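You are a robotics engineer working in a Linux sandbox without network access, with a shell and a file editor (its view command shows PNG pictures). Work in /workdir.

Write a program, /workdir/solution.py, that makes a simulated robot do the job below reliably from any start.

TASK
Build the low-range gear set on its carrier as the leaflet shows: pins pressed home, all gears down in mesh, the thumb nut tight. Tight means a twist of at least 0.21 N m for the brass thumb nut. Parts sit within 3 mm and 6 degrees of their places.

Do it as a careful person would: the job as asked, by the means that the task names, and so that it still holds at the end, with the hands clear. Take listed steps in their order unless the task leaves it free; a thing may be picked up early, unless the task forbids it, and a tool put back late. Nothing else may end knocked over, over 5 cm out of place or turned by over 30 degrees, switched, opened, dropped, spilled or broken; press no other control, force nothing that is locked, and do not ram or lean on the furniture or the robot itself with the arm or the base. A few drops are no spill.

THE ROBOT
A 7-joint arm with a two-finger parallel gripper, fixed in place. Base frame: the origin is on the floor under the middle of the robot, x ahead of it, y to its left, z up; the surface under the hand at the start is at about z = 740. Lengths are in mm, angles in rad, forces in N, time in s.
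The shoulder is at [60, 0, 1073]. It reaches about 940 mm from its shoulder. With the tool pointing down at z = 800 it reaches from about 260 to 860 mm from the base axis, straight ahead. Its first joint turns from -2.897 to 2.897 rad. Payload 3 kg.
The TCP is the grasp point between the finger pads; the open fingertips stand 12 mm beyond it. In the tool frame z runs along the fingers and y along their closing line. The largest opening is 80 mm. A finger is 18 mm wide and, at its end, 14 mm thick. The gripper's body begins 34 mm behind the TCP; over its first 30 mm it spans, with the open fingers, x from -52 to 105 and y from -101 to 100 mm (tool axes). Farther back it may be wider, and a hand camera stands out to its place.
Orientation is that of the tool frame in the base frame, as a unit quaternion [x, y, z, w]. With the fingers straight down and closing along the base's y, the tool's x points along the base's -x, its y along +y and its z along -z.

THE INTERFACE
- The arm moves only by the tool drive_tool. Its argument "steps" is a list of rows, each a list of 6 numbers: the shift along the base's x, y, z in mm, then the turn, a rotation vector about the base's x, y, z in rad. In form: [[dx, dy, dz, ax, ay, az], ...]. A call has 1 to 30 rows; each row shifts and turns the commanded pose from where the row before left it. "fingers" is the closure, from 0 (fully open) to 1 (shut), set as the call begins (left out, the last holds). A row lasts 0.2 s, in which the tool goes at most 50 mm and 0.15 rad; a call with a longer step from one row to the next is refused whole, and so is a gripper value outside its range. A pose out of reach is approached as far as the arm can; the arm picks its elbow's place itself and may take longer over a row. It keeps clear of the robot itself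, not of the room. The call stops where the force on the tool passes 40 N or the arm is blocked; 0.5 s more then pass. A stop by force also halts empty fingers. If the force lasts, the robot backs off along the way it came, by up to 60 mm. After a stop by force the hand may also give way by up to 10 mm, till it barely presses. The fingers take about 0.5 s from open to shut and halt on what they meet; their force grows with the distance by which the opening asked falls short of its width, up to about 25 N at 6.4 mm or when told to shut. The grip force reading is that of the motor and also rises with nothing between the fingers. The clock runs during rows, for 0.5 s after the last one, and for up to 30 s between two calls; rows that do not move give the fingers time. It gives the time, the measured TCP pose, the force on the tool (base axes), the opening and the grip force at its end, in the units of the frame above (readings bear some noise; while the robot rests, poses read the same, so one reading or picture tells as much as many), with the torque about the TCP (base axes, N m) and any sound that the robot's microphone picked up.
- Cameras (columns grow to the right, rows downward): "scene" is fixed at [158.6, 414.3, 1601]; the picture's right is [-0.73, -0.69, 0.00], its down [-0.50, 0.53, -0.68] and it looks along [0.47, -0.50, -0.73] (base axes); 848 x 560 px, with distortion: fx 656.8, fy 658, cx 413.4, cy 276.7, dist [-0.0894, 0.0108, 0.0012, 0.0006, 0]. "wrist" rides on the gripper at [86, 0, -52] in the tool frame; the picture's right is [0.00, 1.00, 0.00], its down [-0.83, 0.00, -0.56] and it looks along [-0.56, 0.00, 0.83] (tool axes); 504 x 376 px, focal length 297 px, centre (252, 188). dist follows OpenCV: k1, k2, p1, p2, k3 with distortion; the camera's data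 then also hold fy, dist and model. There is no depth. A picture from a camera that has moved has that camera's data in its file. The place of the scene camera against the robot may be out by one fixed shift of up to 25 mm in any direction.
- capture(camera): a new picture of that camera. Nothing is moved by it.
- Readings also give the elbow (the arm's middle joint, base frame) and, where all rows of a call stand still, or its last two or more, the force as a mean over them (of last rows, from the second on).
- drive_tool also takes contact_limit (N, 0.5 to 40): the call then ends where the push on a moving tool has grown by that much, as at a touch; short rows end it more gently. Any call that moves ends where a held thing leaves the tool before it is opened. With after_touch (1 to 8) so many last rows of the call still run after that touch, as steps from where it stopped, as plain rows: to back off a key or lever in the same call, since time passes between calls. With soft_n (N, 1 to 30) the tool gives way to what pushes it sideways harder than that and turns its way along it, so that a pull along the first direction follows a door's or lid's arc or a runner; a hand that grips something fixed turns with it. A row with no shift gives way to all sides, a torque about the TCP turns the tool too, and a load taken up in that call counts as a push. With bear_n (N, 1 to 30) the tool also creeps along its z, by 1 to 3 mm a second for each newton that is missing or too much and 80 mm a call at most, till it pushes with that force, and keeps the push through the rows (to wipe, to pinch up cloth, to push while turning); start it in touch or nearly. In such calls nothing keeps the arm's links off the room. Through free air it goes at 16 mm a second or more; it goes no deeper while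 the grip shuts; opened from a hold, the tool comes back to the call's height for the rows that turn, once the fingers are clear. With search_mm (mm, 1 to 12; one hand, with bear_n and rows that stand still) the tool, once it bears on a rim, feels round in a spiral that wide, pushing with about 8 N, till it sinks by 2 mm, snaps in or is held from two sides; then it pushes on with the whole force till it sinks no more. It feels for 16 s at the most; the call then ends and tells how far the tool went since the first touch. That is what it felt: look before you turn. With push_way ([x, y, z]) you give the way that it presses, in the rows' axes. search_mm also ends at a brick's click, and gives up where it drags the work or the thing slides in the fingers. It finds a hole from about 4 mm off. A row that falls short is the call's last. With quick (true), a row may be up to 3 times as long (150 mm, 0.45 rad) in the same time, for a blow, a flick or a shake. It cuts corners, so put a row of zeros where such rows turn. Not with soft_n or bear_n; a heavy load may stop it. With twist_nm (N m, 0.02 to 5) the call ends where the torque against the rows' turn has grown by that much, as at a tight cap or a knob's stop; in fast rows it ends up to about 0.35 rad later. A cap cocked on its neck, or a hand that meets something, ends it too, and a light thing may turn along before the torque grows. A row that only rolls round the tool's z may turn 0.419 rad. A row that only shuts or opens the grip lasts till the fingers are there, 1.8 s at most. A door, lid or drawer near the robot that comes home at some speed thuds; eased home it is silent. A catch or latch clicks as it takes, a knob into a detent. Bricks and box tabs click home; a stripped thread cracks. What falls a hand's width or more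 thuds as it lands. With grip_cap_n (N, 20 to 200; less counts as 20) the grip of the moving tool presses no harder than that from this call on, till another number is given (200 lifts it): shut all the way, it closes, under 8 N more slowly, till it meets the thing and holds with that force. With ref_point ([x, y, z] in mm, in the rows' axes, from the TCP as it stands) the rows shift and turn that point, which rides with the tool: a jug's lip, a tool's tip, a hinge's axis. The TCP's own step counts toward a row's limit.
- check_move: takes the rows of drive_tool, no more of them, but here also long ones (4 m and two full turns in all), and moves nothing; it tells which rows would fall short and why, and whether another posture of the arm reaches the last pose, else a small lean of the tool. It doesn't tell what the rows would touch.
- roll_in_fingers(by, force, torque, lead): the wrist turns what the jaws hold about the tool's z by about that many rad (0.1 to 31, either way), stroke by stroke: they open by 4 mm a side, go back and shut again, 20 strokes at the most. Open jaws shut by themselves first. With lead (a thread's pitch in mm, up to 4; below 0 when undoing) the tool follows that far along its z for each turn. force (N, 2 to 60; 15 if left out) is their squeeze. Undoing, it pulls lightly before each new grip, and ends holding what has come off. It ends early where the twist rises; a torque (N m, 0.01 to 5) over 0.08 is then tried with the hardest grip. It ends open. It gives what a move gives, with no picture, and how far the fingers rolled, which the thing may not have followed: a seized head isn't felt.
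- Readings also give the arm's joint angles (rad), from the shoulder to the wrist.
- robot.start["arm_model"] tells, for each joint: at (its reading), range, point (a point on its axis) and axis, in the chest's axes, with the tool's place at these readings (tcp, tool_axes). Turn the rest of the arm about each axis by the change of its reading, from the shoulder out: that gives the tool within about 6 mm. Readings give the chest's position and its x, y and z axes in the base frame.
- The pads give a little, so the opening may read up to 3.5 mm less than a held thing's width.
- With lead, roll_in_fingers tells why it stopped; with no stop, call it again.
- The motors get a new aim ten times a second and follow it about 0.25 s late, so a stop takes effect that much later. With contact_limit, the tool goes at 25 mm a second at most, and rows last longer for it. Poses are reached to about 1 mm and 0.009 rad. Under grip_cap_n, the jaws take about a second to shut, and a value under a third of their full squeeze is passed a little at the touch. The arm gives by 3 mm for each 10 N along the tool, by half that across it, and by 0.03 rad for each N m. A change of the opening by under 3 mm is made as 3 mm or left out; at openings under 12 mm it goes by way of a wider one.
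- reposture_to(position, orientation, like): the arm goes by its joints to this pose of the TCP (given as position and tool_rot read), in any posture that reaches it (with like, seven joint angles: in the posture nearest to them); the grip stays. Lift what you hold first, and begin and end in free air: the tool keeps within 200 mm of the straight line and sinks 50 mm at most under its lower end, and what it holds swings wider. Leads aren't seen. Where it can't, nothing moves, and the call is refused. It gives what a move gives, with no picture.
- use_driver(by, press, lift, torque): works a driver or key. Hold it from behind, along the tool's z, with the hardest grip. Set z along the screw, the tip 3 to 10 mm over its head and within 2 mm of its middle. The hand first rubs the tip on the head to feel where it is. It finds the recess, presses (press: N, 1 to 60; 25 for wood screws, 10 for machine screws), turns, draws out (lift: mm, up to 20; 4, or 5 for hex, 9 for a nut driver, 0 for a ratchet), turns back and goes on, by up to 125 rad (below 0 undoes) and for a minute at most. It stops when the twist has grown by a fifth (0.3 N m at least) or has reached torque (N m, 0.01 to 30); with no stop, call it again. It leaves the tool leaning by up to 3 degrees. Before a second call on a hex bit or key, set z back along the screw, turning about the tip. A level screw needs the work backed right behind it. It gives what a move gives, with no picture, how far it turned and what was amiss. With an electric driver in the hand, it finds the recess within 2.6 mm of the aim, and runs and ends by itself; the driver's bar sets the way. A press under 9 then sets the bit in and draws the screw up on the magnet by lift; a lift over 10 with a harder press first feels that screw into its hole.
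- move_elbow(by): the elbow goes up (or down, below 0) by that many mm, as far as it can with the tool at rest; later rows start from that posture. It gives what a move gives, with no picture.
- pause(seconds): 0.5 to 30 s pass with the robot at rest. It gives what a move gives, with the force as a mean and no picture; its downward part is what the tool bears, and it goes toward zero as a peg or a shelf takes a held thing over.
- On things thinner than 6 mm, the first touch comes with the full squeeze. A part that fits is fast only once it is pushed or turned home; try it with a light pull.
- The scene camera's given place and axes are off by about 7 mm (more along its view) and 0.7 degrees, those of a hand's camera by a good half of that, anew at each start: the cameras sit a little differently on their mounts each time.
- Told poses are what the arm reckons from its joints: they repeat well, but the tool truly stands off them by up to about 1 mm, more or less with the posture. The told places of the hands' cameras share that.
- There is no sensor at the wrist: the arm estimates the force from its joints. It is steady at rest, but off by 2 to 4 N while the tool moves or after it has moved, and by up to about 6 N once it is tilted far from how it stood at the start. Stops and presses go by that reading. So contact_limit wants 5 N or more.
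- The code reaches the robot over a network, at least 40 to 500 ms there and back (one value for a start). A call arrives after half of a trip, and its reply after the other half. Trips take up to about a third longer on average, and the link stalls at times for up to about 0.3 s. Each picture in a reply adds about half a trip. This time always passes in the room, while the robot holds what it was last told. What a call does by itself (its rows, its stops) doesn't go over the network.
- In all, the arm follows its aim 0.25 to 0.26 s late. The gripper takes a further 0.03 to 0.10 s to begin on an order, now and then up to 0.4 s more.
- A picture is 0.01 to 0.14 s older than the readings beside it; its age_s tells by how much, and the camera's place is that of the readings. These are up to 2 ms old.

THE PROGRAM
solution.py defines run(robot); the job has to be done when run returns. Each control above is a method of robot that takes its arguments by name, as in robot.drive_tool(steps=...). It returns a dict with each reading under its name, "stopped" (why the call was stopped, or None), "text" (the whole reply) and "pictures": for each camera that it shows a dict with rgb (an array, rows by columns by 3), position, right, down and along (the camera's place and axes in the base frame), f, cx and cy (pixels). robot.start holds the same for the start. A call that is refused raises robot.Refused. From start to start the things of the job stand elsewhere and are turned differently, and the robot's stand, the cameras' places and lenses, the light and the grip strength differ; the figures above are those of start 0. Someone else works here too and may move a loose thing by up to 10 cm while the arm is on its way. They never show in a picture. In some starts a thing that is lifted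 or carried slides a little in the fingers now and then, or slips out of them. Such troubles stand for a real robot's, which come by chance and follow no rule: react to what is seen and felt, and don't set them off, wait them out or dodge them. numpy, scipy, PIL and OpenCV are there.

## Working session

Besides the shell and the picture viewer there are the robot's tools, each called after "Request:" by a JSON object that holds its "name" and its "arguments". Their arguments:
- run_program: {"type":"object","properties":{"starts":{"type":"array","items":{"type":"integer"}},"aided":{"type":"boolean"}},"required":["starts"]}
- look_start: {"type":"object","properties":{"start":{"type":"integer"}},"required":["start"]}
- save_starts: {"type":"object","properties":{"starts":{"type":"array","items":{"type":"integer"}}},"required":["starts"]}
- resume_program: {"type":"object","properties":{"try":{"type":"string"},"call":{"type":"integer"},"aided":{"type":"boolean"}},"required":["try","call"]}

Start 0 reads:
time_s: 0.0
position: [218.5, -399.3, 1092.2]
tool_rot: [0.0, 1.0, 0.001, 0.0]
contact_force: [0.0, 0.0, 0.0]
ft_torque: [0.0, 0.0, 0.0]
grip_width: 80.0
grasp_force: 0.1
joint angles: [-1.168, -0.374, -0.023, 2.409, -0.009, 1.11, -1.185]
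elbow: [43.0, 35.1, 1397.0]
chest position: [-0.2, 0.0, 1073.0]
chest axes: [[1.0, 0.0, 0.0], [0.0, 1.0, 0.0], [0.0, 0.0, 1.0]]
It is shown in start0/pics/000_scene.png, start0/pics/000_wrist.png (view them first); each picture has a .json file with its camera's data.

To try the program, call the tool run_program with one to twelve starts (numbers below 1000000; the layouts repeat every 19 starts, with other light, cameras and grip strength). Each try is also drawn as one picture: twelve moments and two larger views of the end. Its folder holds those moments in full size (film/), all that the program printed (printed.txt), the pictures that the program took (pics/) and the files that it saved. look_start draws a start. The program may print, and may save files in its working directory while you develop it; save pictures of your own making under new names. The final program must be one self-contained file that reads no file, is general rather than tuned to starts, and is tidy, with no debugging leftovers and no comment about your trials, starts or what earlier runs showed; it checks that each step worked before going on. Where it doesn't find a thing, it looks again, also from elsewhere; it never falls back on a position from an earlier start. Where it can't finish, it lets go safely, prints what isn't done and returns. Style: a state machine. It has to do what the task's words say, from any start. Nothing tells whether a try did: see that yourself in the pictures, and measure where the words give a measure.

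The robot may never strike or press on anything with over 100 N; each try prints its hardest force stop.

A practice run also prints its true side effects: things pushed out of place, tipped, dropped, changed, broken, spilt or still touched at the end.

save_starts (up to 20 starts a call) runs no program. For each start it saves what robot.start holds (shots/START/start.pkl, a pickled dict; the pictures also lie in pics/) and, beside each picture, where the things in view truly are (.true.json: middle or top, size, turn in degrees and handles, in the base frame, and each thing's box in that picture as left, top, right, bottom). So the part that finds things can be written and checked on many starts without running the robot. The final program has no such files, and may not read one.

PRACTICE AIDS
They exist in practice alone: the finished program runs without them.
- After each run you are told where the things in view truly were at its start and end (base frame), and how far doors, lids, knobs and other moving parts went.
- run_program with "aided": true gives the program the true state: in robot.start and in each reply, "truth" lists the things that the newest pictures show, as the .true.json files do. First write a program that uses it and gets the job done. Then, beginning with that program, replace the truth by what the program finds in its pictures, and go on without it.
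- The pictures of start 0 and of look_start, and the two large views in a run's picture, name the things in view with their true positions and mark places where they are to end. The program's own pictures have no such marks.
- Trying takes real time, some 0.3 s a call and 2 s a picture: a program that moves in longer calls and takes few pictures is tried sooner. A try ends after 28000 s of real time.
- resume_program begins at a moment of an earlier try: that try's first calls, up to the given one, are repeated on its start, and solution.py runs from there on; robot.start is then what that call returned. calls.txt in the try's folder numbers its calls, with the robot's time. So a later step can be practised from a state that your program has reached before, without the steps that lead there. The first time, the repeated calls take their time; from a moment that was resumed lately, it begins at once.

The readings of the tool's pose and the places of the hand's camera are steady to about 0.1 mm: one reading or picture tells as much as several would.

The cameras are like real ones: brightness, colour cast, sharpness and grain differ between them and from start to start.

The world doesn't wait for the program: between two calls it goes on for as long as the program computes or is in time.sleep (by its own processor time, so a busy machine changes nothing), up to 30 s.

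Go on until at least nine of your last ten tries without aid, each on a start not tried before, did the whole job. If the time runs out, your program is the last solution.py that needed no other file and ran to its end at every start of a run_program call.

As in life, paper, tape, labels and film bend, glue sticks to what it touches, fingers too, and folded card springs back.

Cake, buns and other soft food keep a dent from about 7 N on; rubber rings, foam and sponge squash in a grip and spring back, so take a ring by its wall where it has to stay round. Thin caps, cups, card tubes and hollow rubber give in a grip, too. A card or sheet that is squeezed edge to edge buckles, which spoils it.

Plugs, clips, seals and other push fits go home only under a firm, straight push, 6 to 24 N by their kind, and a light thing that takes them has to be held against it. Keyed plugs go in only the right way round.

```bash
cd /workdir; ls -laR . | head -50; cat start0/pics/*.json; nproc; free -g; python3 -V
```

```text
.:
total 16
drwxr-xr-x  4 agent agent 4096 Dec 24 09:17 .
drwxr-xr-x 22 root  root  4096 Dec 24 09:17 ..
drwxr-xr-x  2 agent agent 4096 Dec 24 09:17 pics
drwxr-xr-x  3 agent agent 4096 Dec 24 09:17 start0

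./pics:
total 8
drwxr-xr-x 2 agent agent 4096 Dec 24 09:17 .
drwxr-xr-x 4 agent agent 4096 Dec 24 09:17 ..

./start0:
total 12
drwxr-xr-x 3 agent agent 4096 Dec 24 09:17 .
drwxr-xr-x 4 agent agent 4096 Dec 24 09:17 ..
drwxr-xr-x 2 agent agent 4096 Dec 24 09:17 pics

./start0/pics:
total 872
drwxr-xr-x 2 agent agent   4096 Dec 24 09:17 .
drwxr-xr-x 3 agent agent   4096 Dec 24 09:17 ..
-rw-r--r-- 1 agent agent    275 Jan  1  1970 000_scene.json
-rw-r--r-- 1 agent agent 592279 Jan  1  1970 000_scene.png
-rw-r--r-- 1 agent agent    193 Jan  1  1970 000_wrist.json
-rw-r--r-- 1 agent agent 280385 Jan  1  1970 000_wrist.png
{"position": [158.6, 414.3, 1601.0], "right": [-0.7284, -0.6851, 0.0], "down": [-0.5007, 0.5324, -0.6825], "along": [0.4676, -0.4972, -0.7309], "f": 656.8, "cx": 413.4, "cy": 276.7, "fy": 658.0, "dist": [-0.0894, 0.0108, 0.0012, 0.0006, 0], "model": "radial", "age_s": 0.025}{"position": [132.5, -399.9, 1144.7], "right": [-0.0008, 1.0, 0.001], "down": [0.8272, 0.0001, 0.5619], "along": [0.5619, 0.0013, -0.8272], "f": 297.2, "cx": 252.0, "cy": 188.0, "age_s": 0.025}2
               total        used        free      shared  buff/cache   available
Mem:               3           0           3           0           0           3
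Swap:              0           0           0
Python 3.13.15
```

View /workdir/start0/pics/000_scene.png

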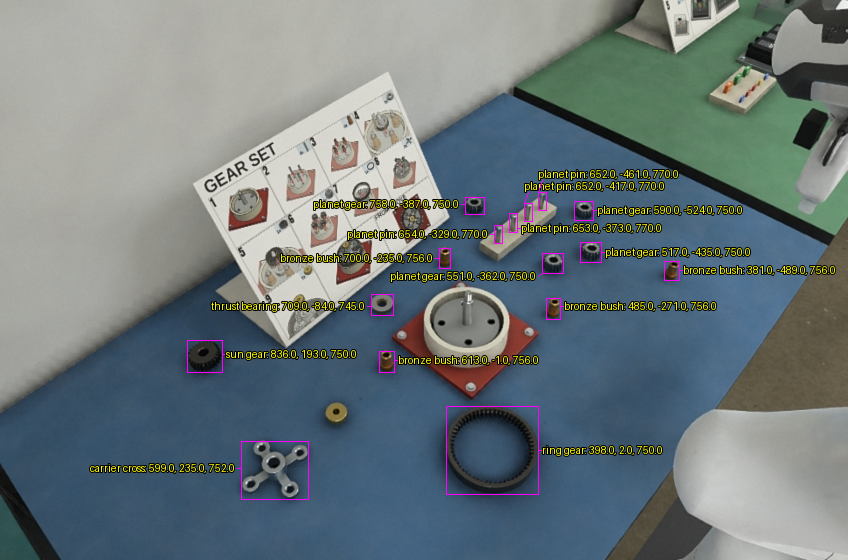

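View /workdir/start0/pics/000_wrist.png

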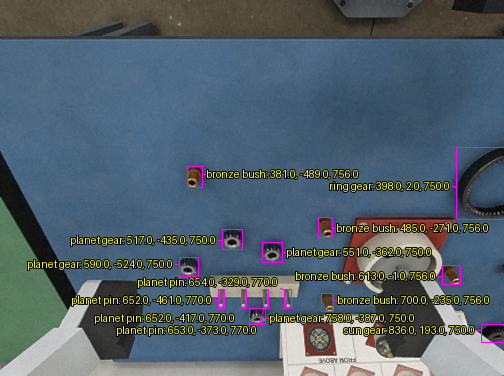

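Request:
{"name": "save_starts", "arguments": {"starts": [0,1,2,3,4,5,6,7,8,9,10,11,12,13,14,15,16,17,18]}}

```text
shots/0: start.pkl, pics/000_scene.true.json, pics/000_wrist.true.json
shots/1: start.pkl, pics/000_scene.true.json, pics/000_wrist.true.json
shots/2: start.pkl, pics/000_scene.true.json, pics/000_wrist.true.json
shots/3: start.pkl, pics/000_scene.true.json, pics/000_wrist.true.json
shots/4: start.pkl, pics/000_scene.true.json, pics/000_wrist.true.json
shots/5: start.pkl, pics/000_scene.true.json, pics/000_wrist.true.json
shots/6: start.pkl, pics/000_scene.true.json, pics/000_wrist.true.json
shots/7: start.pkl, pics/000_scene.true.json, pics/000_wrist.true.json
shots/8: start.pkl, pics/000_scene.true.json, pics/000_wrist.true.json
shots/9: start.pkl, pics/000_scene.true.json, pics/000_wrist.true.json
shots/10: start.pkl, pics/000_scene.true.json, pics/000_wrist.true.json
shots/11: start.pkl, pics/000_scene.true.json, pics/000_wrist.true.json
shots/12: start.pkl, pics/000_scene.true.json, pics/000_wrist.true.json
shots/13: start.pkl, pics/000_scene.true.json, pics/000_wrist.true.json
shots/14: start.pkl, pics/000_scene.true.json, pics/000_wrist.true.json
shots/15: start.pkl, pics/000_scene.true.json, pics/000_wrist.true.json
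shots/16: start.pkl, pics/000_scene.true.json, pics/000_wrist.true.json
shots/17: start.pkl, pics/000_scene.true.json, pics/000_wrist.true.json
shots/18: start.pkl, pics/000_scene.true.json, pics/000_wrist.true.json
```

```bash
cd /workdir; ls -R shots/0; cat shots/0/pics/*scene*.true.json; python3 -c "
import pickle
d=pickle.load(open('shots/0/start.pkl','rb'))
for k,v in d.items():
    if k!='pictures': print(k,v)
for k,v in d['pictures'].items(): print(k,{a:b for a,b in v.items() if a!='rgb'})
"; pip list 2>/dev/null
```

```text
shots/0:
pics
start.pkl

shots/0/pics:
000_scene.json
000_scene.png
000_scene.true.json
000_wrist.json
000_wrist.png
000_wrist.true.json
{"time_s": 0.0, "things": [{"name": "bronze bush", "centre": [613.0, -1.0, 756.0], "size": [22.0, 22.0, 32.0], "yaw": -48.0, "tilt": 0, "foot_top_z": [740.0, 772.0], "box": [379, 351, 394, 372]}, {"name": "planet gear", "centre": [551.0, -362.0, 750.0], "size": [36.0, 36.0, 20.0], "yaw": -82.0, "tilt": 0, "foot_top_z": [740.0, 760.0], "box": [542, 253, 563, 273]}, {"name": "bronze bush", "centre": [381.0, -489.0, 756.0], "size": [22.0, 22.0, 32.0], "yaw": -157.0, "tilt": 0, "foot_top_z": [740.0, 772.0], "box": [664, 261, 679, 280]}, {"name": "planet gear", "centre": [758.0, -387.0, 750.0], "size": [36.0, 36.0, 20.0], "yaw": 75.0, "tilt": 0, "foot_top_z": [740.0, 760.0], "box": [465, 197, 484, 214]}, {"name": "bronze bush", "centre": [700.0, -235.0, 756.0], "size": [22.0, 22.0, 32.0], "yaw": -68.0, "tilt": 0, "foot_top_z": [740.0, 772.0], "box": [439, 248, 450, 268]}, {"name": "planet gear", "centre": [517.0, -435.0, 750.0], "size": [36.0, 36.0, 20.0], "yaw": -171.0, "tilt": 0, "foot_top_z": [740.0, 760.0], "box": [580, 242, 601, 262]}, {"name": "bronze bush", "centre": [485.0, -271.0, 756.0], "size": [22.0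, 22.0, 32.0], "yaw": -154.0, "tilt": 0, "foot_top_z": [740.0, 772.0], "box": [546, 298, 560, 319]}, {"name": "planet gear", "centre": [590.0, -524.0, 750.0], "size": [36.0, 36.0, 20.0], "yaw": -164.0, "tilt": 0, "foot_top_z": [740.0, 760.0], "box": [574, 201, 593, 220]}, {"name": "thrust bearing", "centre": [709.0, -84.0, 745.0], "size": [38.0, 38.0, 10.0], "yaw": 118.0, "tilt": 0, "foot_top_z": [740.0, 750.0], "box": [371, 294, 393, 315]}, {"name": "sun gear", "centre": [836.0, 193.0, 750.0], "size": [52.0, 52.0, 20.0], "yaw": -79.0, "tilt": 0, "foot_top_z": [740.0, 760.0], "box": [187, 340, 222, 372]}, {"name": "ring gear", "centre": [398.0, 2.0, 750.0], "size": [130.0, 130.0, 20.0], "yaw": 122.0, "tilt": 0, "foot_top_z": [740.0, 760.0], "box": [446, 406, 538, 494]}, {"name": "carrier cross", "centre": [599.0, 235.0, 752.0], "size": [80.0, 80.0, 24.0], "yaw": 126.0, "tilt": 0, "foot_top_z": [740.0, 764.0], "box": [241, 441, 308, 499]}, {"name": "planet pin", "centre": [654.0, -329.0, 770.0], "size": [10.0, 10.0, 53.0], "yaw": -91.0, "tilt": 0, "foot_top_z": [744.0, 797.0], "box": [494, 225, 502, 243]}, {"name": "planet pin", "centre": [653.0, -373.0, 770.0], "size": [10.0, 10.0, 53.0], "yaw": -91.0, "tilt": 0, "foot_top_z": [744.0, 797.0], "box": [509, 213, 517, 232]}, {"name": "planet pin", "centre": [652.0, -417.0, 770.0], "size": [10.0, 10.0, 53.0], "yaw": -91.0, "tilt": 0, "foot_top_z": [744.0, 797.0], "box": [524, 203, 532, 221]}, {"name": "planet pin", "centre": [652.0, -461.0, 770.0], "size": [10.0, 10.0, 53.0], "yaw": -91.0, "tilt": 0, "foot_top_z": [744.0, 797.0], "box": [538, 192, 546, 210]}]}stopped None
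text time_s: 0.0
position: [218.5, -399.3, 1092.2]
tool_rot: [0.0, 1.0, 0.001, 0.0]
contact_force: [0.0, 0.0, 0.0]
ft_torque: [0.0, 0.0, 0.0]
grip_width: 80.0
grasp_force: 0.1
joint angles: [-1.168, -0.374, -0.023, 2.409, -0.009, 1.11, -1.185]
elbow: [43.0, 35.1, 1397.0]
chest position: [-0.2, 0.0, 1073.0]
chest axes: [[1.0, 0.0, 0.0], [0.0, 1.0, 0.0], [0.0, 0.0, 1.0]]
time_s 0.0
position [218.5, -399.3, 1092.2]
tool_rot [0.0, 1.0, 0.001, 0.0]
contact_force [0.0, 0.0, 0.0]
ft_torque [0.0, 0.0, 0.0]
grip_width 80.0
grasp_force 0.1
joint angles [-1.168, -0.374, -0.023, 2.409, -0.009, 1.11, -1.185]
elbow [43.0, 35.1, 1397.0]
chest position [-0.2, 0.0, 1073.0]
chest axes [[1.0, 0.0, 0.0], [0.0, 1.0, 0.0], [0.0, 0.0, 1.0]]
arm_model {'at': [-1.16797, -0.3735, -0.02339, 2.40768, -0.0096, 1.10933, -1.18473], 'range': [[-2.86234, 2.86234], [-1.72788, 1.72788], [-2.86234, 2.86234], [0.10472, 3.03687], [-2.86234, 2.86234], [-0.57596, 3.12414], [-3.64774, 2.07694]], 'point': [[60.0, 0.0, 0.0], [60.0, 0.0, 0.0], [14.8, 106.1, 294.2], [43.1, 34.7, 324.3], [185.4, -318.1, 226.4], [185.4, -318.1, 226.4], [218.4, -399.4, 119.2]], 'axis': [[0.0, 0.0, 1.0], [0.9199, 0.392, 0.0], [-0.143, 0.3356, 0.9311], [0.9282, 0.372, 0.0085], [0.3362, -0.8289, -0.4471], [0.9267, 0.3759, 0.0], [-0.0008, 0.002, -1.0]], 'slides': [False, False, False, False, False, False, False], 'tcp': [218.3, -399.2, 19.2], 'tool_axes': [[-1.0, 0.0007, 0.0008], [0.0007, 1.0, 0.002], [-0.0008, 0.002, -1.0]]}
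scene {'position': array([ 158.6,  414.3, 1601. ]), 'right': array([-0.7284, -0.6851,  0.    ]), 'down': array([-0.5007,  0.5324, -0.6825]), 'along': array([ 0.4676, -0.4972, -0.7309]), 'f': 656.8, 'cx': 413.4, 'cy': 276.7, 'fy': 658.0, 'dist': array([-0.0894,  0.0108,  0.0012,  0.0006,  0.    ]), 'model': 'radial', 'age_s': 0.025}
wrist {'position': array([ 132.5, -399.9, 1144.7]), 'right': array([-8.e-04,  1.e+00,  1.e-03]), 'down': array([8.272e-01, 1.000e-04, 5.619e-01]), 'along': array([ 0.5619,  0.0013, -0.8272]), 'f': 297.2, 'cx': 252.0, 'cy': 188.0, 'age_s': 0.025}
```

```bash
cd /workdir; python3 -c "
import numpy, scipy, cv2, PIL; print(numpy.__version__, scipy.__version__, cv2.__version__, PIL.__version__)
import pkgutil; print([m.name for m in pkgutil.iter_modules() if 'site-packages' in str(m.module_finder)])
"; which gcc g++ cc clang; mkdir -p v; python3 -c "
import cv2, numpy as np
ims=[cv2.imread(f'shots/{i}/pics/000_scene.png') for i in range(19)]
print([i.shape for i in ims])
for k in range(5):
    s=[cv2.resize(i,(848,560)) for i in ims[4*k:4*k+4]]
    while len(s)<4: s.append(s[0]*0)
    cv2.imwrite(f'v/sc{k}.png',np.vstack([np.hstack(s[:2]),np.hstack(s[2:])]))
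cv2.imwrite('v/a.png',cv2.resize(ims[0][60:360,180:470],None,fx=4,fy=4,interpolation=cv2.INTER_CUBIC))
"
```

```text
2.3.5 1.16.1 4.12.0 12.3.0
['OpenGL', 'PIL', 'absl', 'etils', 'fsspec', 'glfw', 'importlib_resources', 'mujoco', 'numpy', 'scipy', 'typing_extensions', 'zipp']
[(560, 848, 3), (560, 848, 3), (560, 848, 3), (560, 848, 3), (560, 848, 3), (560, 848, 3), (560, 848, 3), (560, 848, 3), (560, 848, 3), (560, 848, 3), (560, 848, 3), (560, 848, 3), (560, 848, 3), (560, 848, 3), (560, 848, 3), (560, 848, 3), (560, 848, 3), (560, 848, 3), (560, 848, 3)]which: no gcc in (/usr/local/sbin:/usr/local/bin:/usr/sbin:/usr/bin:/sbin:/bin)
which: no g++ in (/usr/local/sbin:/usr/local/bin:/usr/sbin:/usr/bin:/sbin:/bin)
which: no cc in (/usr/local/sbin:/usr/local/bin:/usr/sbin:/usr/bin:/sbin:/bin)
which: no clang in (/usr/local/sbin:/usr/local/bin:/usr/sbin:/usr/bin:/sbin:/bin)
```

View /workdir/v/a.png

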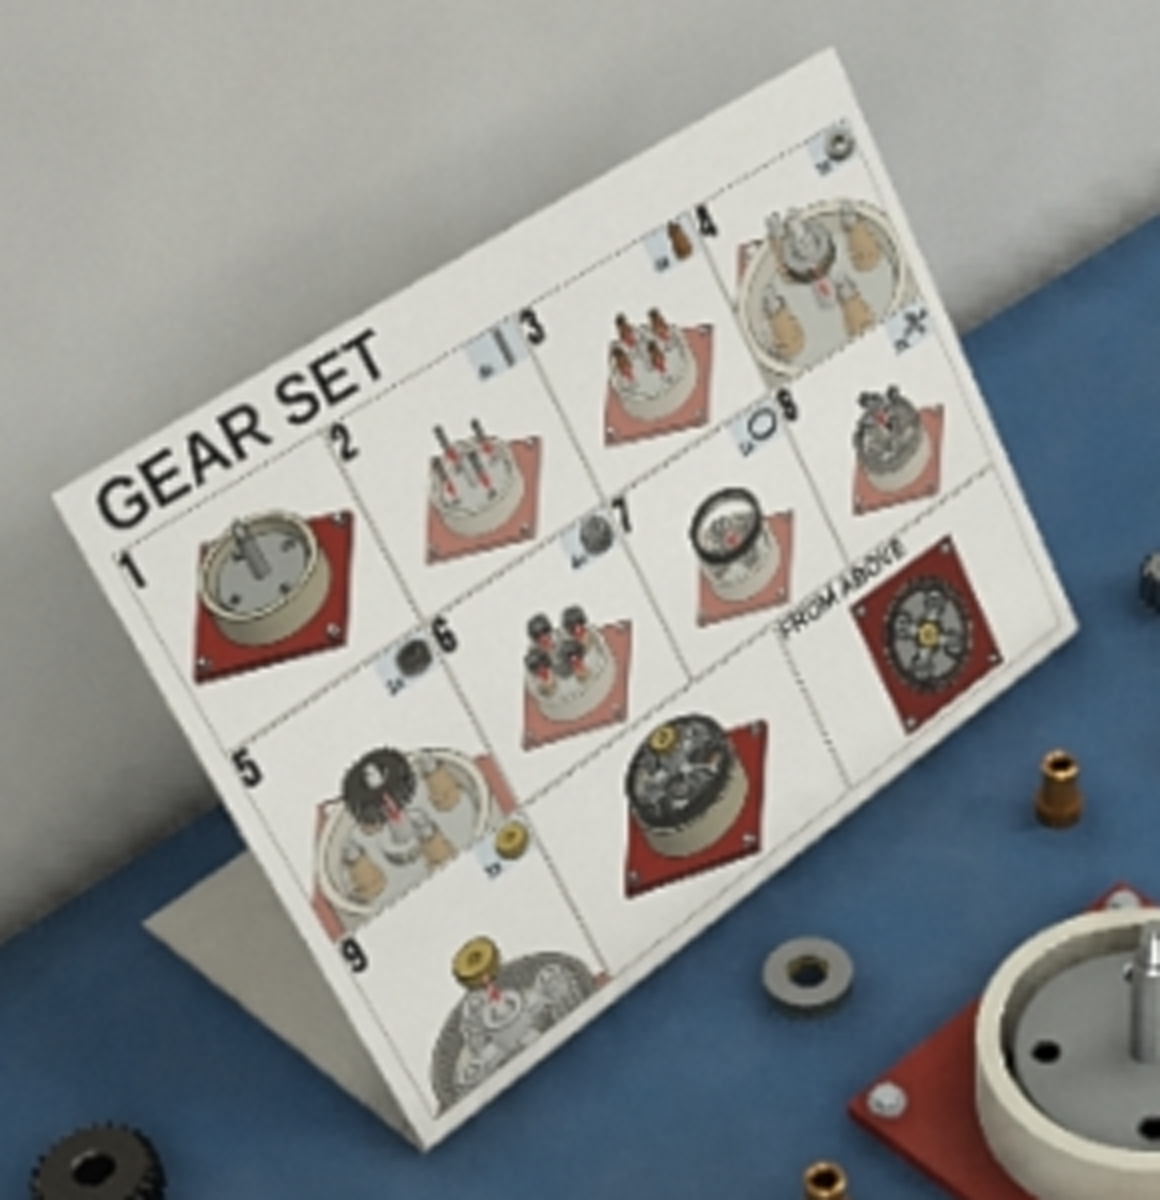

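View /workdir/v/sc0.png

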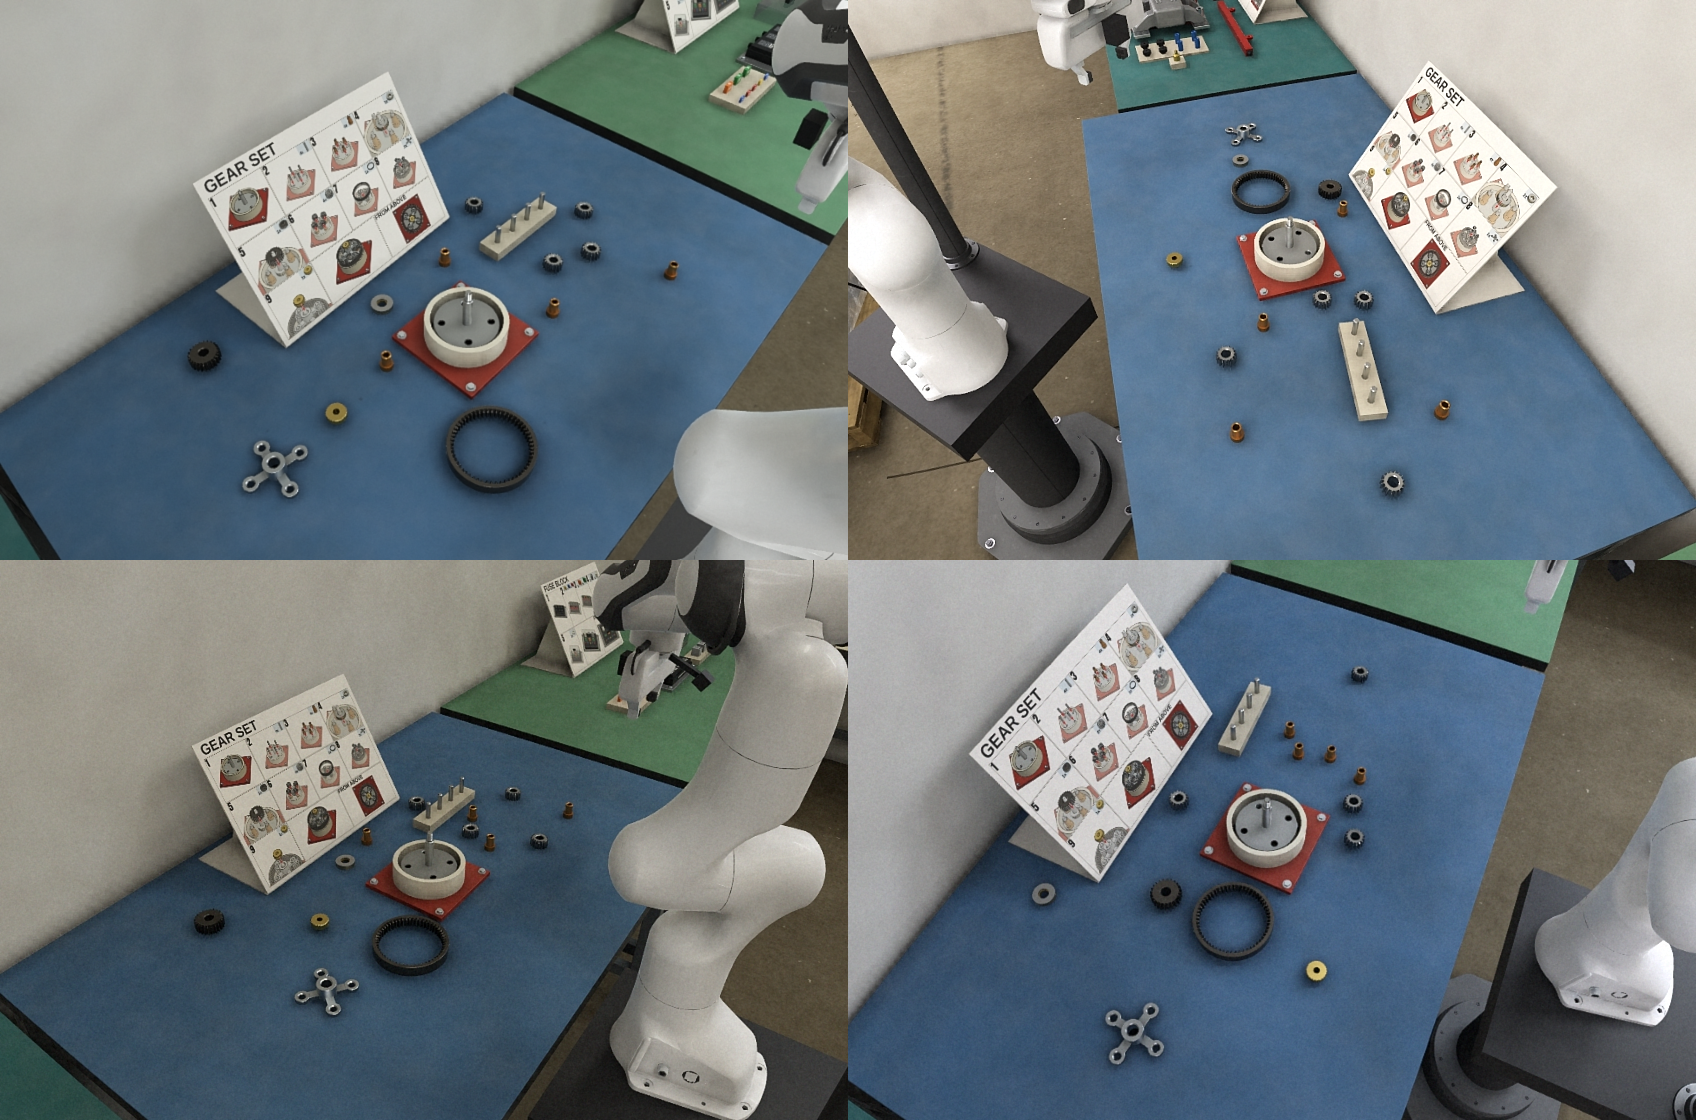

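View /workdir/v/sc1.png

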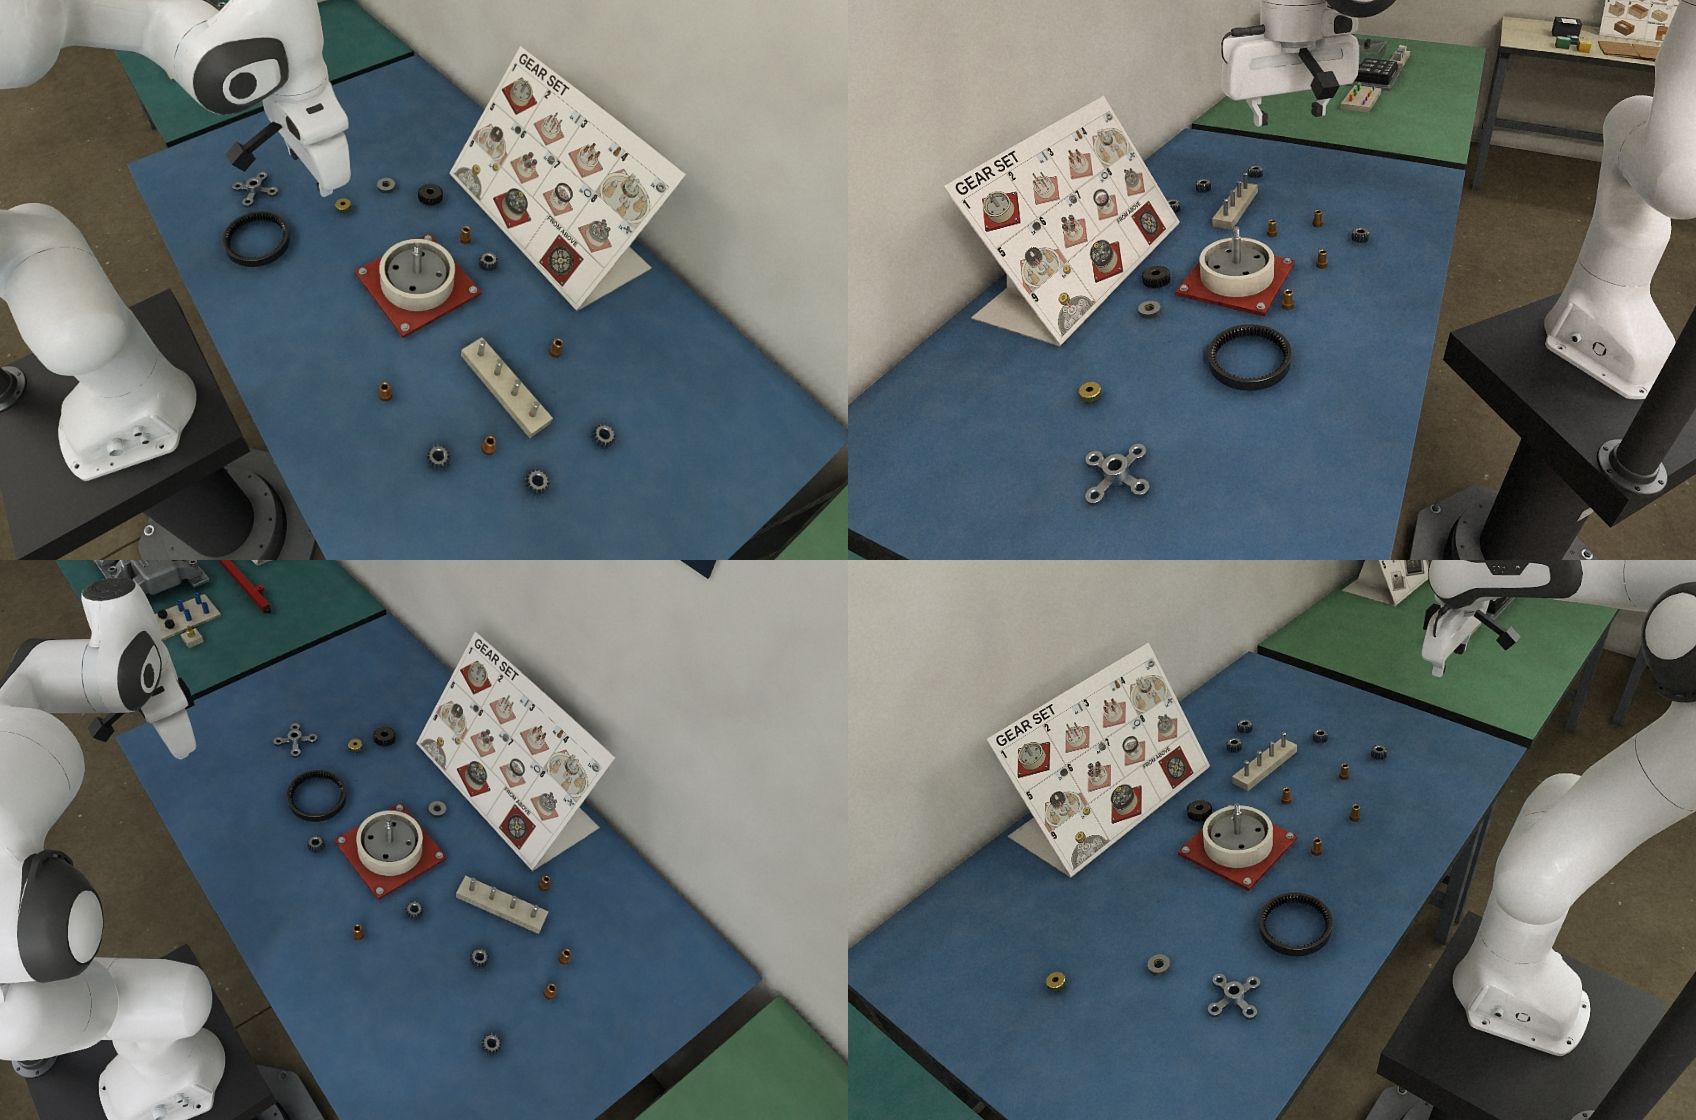

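```bash
cd /workdir; python3 -c "
import json,pickle,numpy as np
for i in range(19):
    d=pickle.load(open(f'shots/{i}/start.pkl','rb'))
    T=json.load(open(f'shots/{i}/pics/000_scene.true.json'))['things']
    print(i,d['position'],d['tool_rot'],d['chest position'],d['pictures']['scene']['position'],d['pictures']['wrist']['f'],d['pictures']['wrist']['rgb'].shape,len(T))
    print('    ',' '.join(f\"{t['name'].split()[-1][:4] if 'gear' not in t['name'] else t['name'][:4]}({t['centre'][0]:.0f},{t['centre'][1]:.0f})\" for t in T), set(t['foot_top_z'][0] for t in T), 'rmax',max(np.hypot(t['centre'][0]-60,t['centre'][1]) for t in T).round(),'rmin',min(np.hypot(t['centre'][0]-60,t['centre'][1]) for t in T).round())
print(set((t['name'],tuple(t['size'])) for i in range(19) for t in json.load(open(f'shots/{i}/pics/000_scene.true.json'))['things']))
"
```

```text
0 [218.5, -399.3, 1092.2] [0.0, 1.0, 0.001, 0.0] [-0.2, 0.0, 1073.0] [ 158.6  414.3 1601. ] 297.2 (376, 504, 3) 16
     bush(613,-1) plan(551,-362) bush(381,-489) plan(758,-387) bush(700,-235) plan(517,-435) bush(485,-271) plan(590,-524) bear(709,-84) sun (836,193) ring(398,2) cros(599,235) pin(654,-329) pin(653,-373) pin(652,-417) pin(652,-461) {744.0, 740.0} rmax 800.0 rmin 338.0
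1 [140.7, 413.4, 1118.1] [0.0, 1.0, 0.0, 0.0] [-0.0, -0.1, 1072.9] [ 788.9 -214.4 1555.5] 297.2 (376, 504, 3) 16
     bush(487,311) plan(792,145) bush(493,655) plan(557,410) bush(820,293) plan(465,221) bush(552,108) plan(625,446) bear(207,709) sun (440,706) ring(307,629) cros(159,809) pin(639,362) pin(664,325) pin(689,289) pin(714,253) {744.0, 740.0} rmax 815.0 rmin 461.0
2 [305.8, -422.5, 1072.9] [0.0, 1.0, 0.0, 0.0] [-0.0, -0.0, 1073.0] [ -42.1  772.8 1580.9] 297.2 (376, 504, 3) 16
     bush(606,-365) plan(579,-498) bush(443,-501) plan(731,-334) bush(520,-292) plan(444,-363) bush(734,-161) plan(577,-310) bear(722,-78) sun (797,204) ring(479,42) cros(526,204) pin(670,-289) pin(670,-333) pin(670,-377) pin(670,-421) {744.0, 740.0} rmax 765.0 rmin 421.0
3 [341.5, -344.6, 1110.0] [0.0, 1.0, 0.001, 0.0] [0.0, 0.0, 1072.9] [ 369.9  529.4 1663. ] 297.2 (376, 504, 3) 16
     bush(576,-193) plan(467,-39) bush(506,-169) plan(782,26) bush(634,-173) plan(496,-107) bush(671,-214) plan(604,-428) bear(891,288) sun (707,198) ring(586,191) cros(636,415) pin(757,-142) pin(762,-185) pin(767,-229) pin(771,-273) {744.0, 740.0} rmax 879.0 rmin 409.0
4 [422.4, 48.5, 1037.6] [0.0, 1.0, 0.0, 0.0] [-0.1, -0.1, 1072.9] [ 200.2 -574.1 1606.1] 297.2 (376, 504, 3) 16
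     bush(478,-356) plan(504,-440) bush(699,9) plan(698,-66) bush(392,-192) plan(637,-442) bush(679,-283) plan(403,-328) bear(646,222) sun (707,143) ring(351,232) cros(406,369) pin(561,-222) pin(562,-266) pin(563,-310) pin(564,-354) {744.0, 740.0} rmax 727.0 rmin 372.0
5 [358.2, 429.9, 1086.5] [0.0, 1.0, 0.0, 0.0] [-0.1, 0.0, 1072.9] [-372.9  819.9 1393.2] 297.2 (376, 504, 3) 16
     bush(341,432) plan(477,194) bush(427,314) plan(822,412) bush(570,352) plan(756,511) bush(565,246) plan(840,268) bear(427,658) sun (510,620) ring(244,548) cros(119,791) pin(654,422) pin(687,393) pin(719,363) pin(752,334) {744.0, 740.0} rmax 866.0 rmin 460.0
6 [307.9, 350.8, 1135.2] [0.0, 1.0, 0.0, 0.0] [-0.1, -0.2, 1073.3] [ 209.8 -507.2 1958. ] 297.2 (376, 504, 3) 16
     bush(679,-263) plan(529,-278) bush(820,-81) plan(568,20) bush(748,-226) plan(486,266) bush(451,42) plan(612,-134) bear(752,197) sun (771,436) ring(553,377) cros(594,552) pin(688,-9) pin(709,-48) pin(730,-87) pin(751,-126) {744.0, 740.0} rmax 834.0 rmin 393.0
7 [355.0, -330.5, 1105.1] [0.002, 1.0, -0.001, 0.0] [-0.1, 0.0, 1073.0] [   8.1  780.3 1752.9] 297.2 (376, 504, 3) 16
     bush(545,-340) plan(829,-362) bush(474,-105) plan(806,-287) bush(606,-200) plan(517,-452) bush(459,-234) plan(660,-430) bear(553,282) sun (733,-63) ring(407,78) cros(411,260) pin(713,-205) pin(709,-249) pin(706,-293) pin(703,-337) {744.0, 740.0} rmax 850.0 rmin 356.0
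8 [374.8, 323.7, 1122.6] [0.0, 1.0, 0.001, 0.0] [-0.1, -0.1, 1073.1] [ 197.8 -487.2 1472.6] 297.2 (376, 504, 3) 16
     bush(440,126) plan(449,72) bush(552,-234) plan(823,-142) bush(693,-238) plan(625,-237) bush(776,20) plan(403,-105) bear(778,89) sun (650,289) ring(497,314) cros(556,496) pin(667,-18) pin(662,-62) pin(658,-106) pin(653,-150) {744.0, 740.0} rmax 776.0 rmin 359.0
9 [515.4, -75.5, 1121.5] [-0.001, 1.0, -0.001, 0.001] [0.1, 0.1, 1073.0] [ 316.9  721.7 1489.9] 297.2 (376, 504, 3) 16
     bush(555,-118) plan(712,137) bush(501,-124) plan(443,-144) bush(689,32) plan(650,-296) bush(728,-92) plan(428,-78) bear(345,184) sun (688,300) ring(551,238) cros(522,390) pin(659,-97) pin(650,-141) pin(641,-184) pin(633,-227) {744.0, 740.0} rmax 696.0 rmin 339.0
10 [381.1, -33.2, 1090.1] [0.001, 1.0, 0.001, -0.001] [-0.1, 0.2, 1073.1] [-315.5  609.4 1519.3] 297.2 (376, 504, 3) 16
     bush(535,85) plan(588,561) bush(584,102) plan(633,500) bush(610,191) plan(871,191) bush(773,189) plan(480,256) bear(399,550) sun (127,670) ring(243,462) cros(422,796) pin(679,424) pin(696,383) pin(712,342) pin(728,301) {744.0, 740.0} rmax 874.0 rmin 483.0
11 [440.6, 203.2, 1071.3] [0.0, 1.0, 0.0, 0.0] [-0.1, -0.1, 1072.9] [ 215.2 -974.  1565.1] 297.2 (376, 504, 3) 16
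     bush(436,-7) plan(559,-107) bush(668,-215) plan(447,-130) bush(568,-201) plan(650,-304) bush(717,36) plan(466,-255) bear(697,280) sun (617,476) ring(571,259) cros(385,287) pin(722,-96) pin(725,-140) pin(728,-184) pin(731,-228) {744.0, 740.0} rmax 733.0 rmin 376.0
12 [506.0, 189.4, 1081.8] [0.0, 1.0, 0.0, 0.0] [-0.2, 0.0, 1072.9] [ 108.3 -411.3 1494.5] 297.2 (376, 504, 3) 16
     bush(651,-178) plan(778,-295) bush(666,-70) plan(562,-118) bush(619,-35) plan(867,-200) bush(551,-15) plan(790,-198) bear(757,22) sun (763,173) ring(569,289) cros(534,440) pin(720,-39) pin(720,-83) pin(720,-127) pin(720,-171) {744.0, 740.0} rmax 831.0 rmin 491.0
13 [394.2, 114.1, 1108.8] [-0.001, 1.0, 0.0, 0.0] [0.0, -0.1, 1073.2] [-807.7  771.9 2101.2] 297.2 (376, 504, 3) 16
     bush(445,424) plan(332,404) bush(548,609) plan(705,484) bush(456,365) plan(355,287) bush(510,652) plan(671,402) bear(471,691) sun (58,760) ring(178,648) cros(393,736) pin(519,564) pin(550,534) pin(582,504) pin(614,473) {744.0, 740.0} rmax 808.0 rmin 412.0
14 [365.7, 319.1, 1122.5] [0.0, 1.0, 0.0, 0.0] [0.1, -0.1, 1072.9] [ 165.1 -580.2 1477.9] 297.2 (376, 504, 3) 16
     bush(741,155) plan(451,-20) bush(463,-83) plan(491,-283) bush(447,36) plan(634,-24) bush(593,-276) plan(642,-345) bear(702,250) sun (469,114) ring(529,360) cros(572,553) pin(702,-23) pin(701,-67) pin(701,-111) pin(700,-155) {744.0, 740.0} rmax 754.0 rmin 389.0
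15 [292.3, -379.5, 1138.5] [0.0, 1.0, 0.0, 0.0] [-0.1, 0.0, 1073.2] [  54.4  538.2 1506. ] 297.2 (376, 504, 3) 16
     bush(689,-416) plan(437,87) bush(500,-278) plan(516,-97) bush(578,-386) plan(443,-337) bush(581,-239) plan(632,-202) bear(762,173) sun (390,221) ring(644,187) cros(569,328) pin(724,-138) pin(739,-179) pin(754,-220) pin(770,-262) {744.0, 740.0} rmax 757.0 rmin 387.0
16 [406.9, 290.4, 1058.7] [0.0, 1.0, 0.0, 0.0] [0.2, -0.0, 1072.9] [ -40.  -723.8 2251. ] 297.2 (376, 504, 3) 16
     bush(714,-164) plan(563,-147) bush(510,-315) plan(563,-26) bush(376,-19) plan(638,-101) bush(486,20) plan(456,92) bear(694,326) sun (715,509) ring(510,301) cros(518,554) pin(737,35) pin(736,-9) pin(736,-53) pin(735,-97) {744.0, 740.0} rmax 830.0 rmin 317.0
17 [393.0, 117.0, 1090.8] [0.001, 1.0, 0.0, -0.001] [-0.0, -0.1, 1072.8] [   34.5 -1039.5  1613.5] 297.2 (376, 504, 3) 16
     bush(773,18) plan(539,-137) bush(486,18) plan(468,86) bush(813,-223) plan(617,-103) bush(698,-414) plan(614,-353) bear(709,260) sun (721,180) ring(557,222) cros(803,368) pin(717,-121) pin(710,-165) pin(703,-208) pin(696,-251) {744.0, 740.0} rmax 829.0 rmin 417.0
18 [327.3, -358.4, 1083.5] [0.001, 1.0, 0.001, 0.001] [-0.1, 0.0, 1073.0] [ 255.2  529.7 1669.4] 297.2 (376, 504, 3) 16
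     bush(609,-337) plan(559,-77) bush(373,60) plan(407,131) bush(360,-43) plan(397,-173) bush(824,-196) plan(697,-245) bear(708,103) sun (726,368) ring(567,285) cros(522,437) pin(692,-40) pin(678,-82) pin(664,-124) pin(650,-165) {744.0, 740.0} rmax 789.0 rmin 303.0
{('thrust bearing', (38.0, 38.0, 10.0)), ('carrier cross', (80.0, 80.0, 24.0)), ('planet gear', (36.0, 36.0, 20.0)), ('sun gear', (52.0, 52.0, 20.0)), ('ring gear', (130.0, 130.0, 20.0)), ('planet pin', (10.0, 10.0, 53.0)), ('bronze bush', (22.0, 22.0, 32.0))}
```

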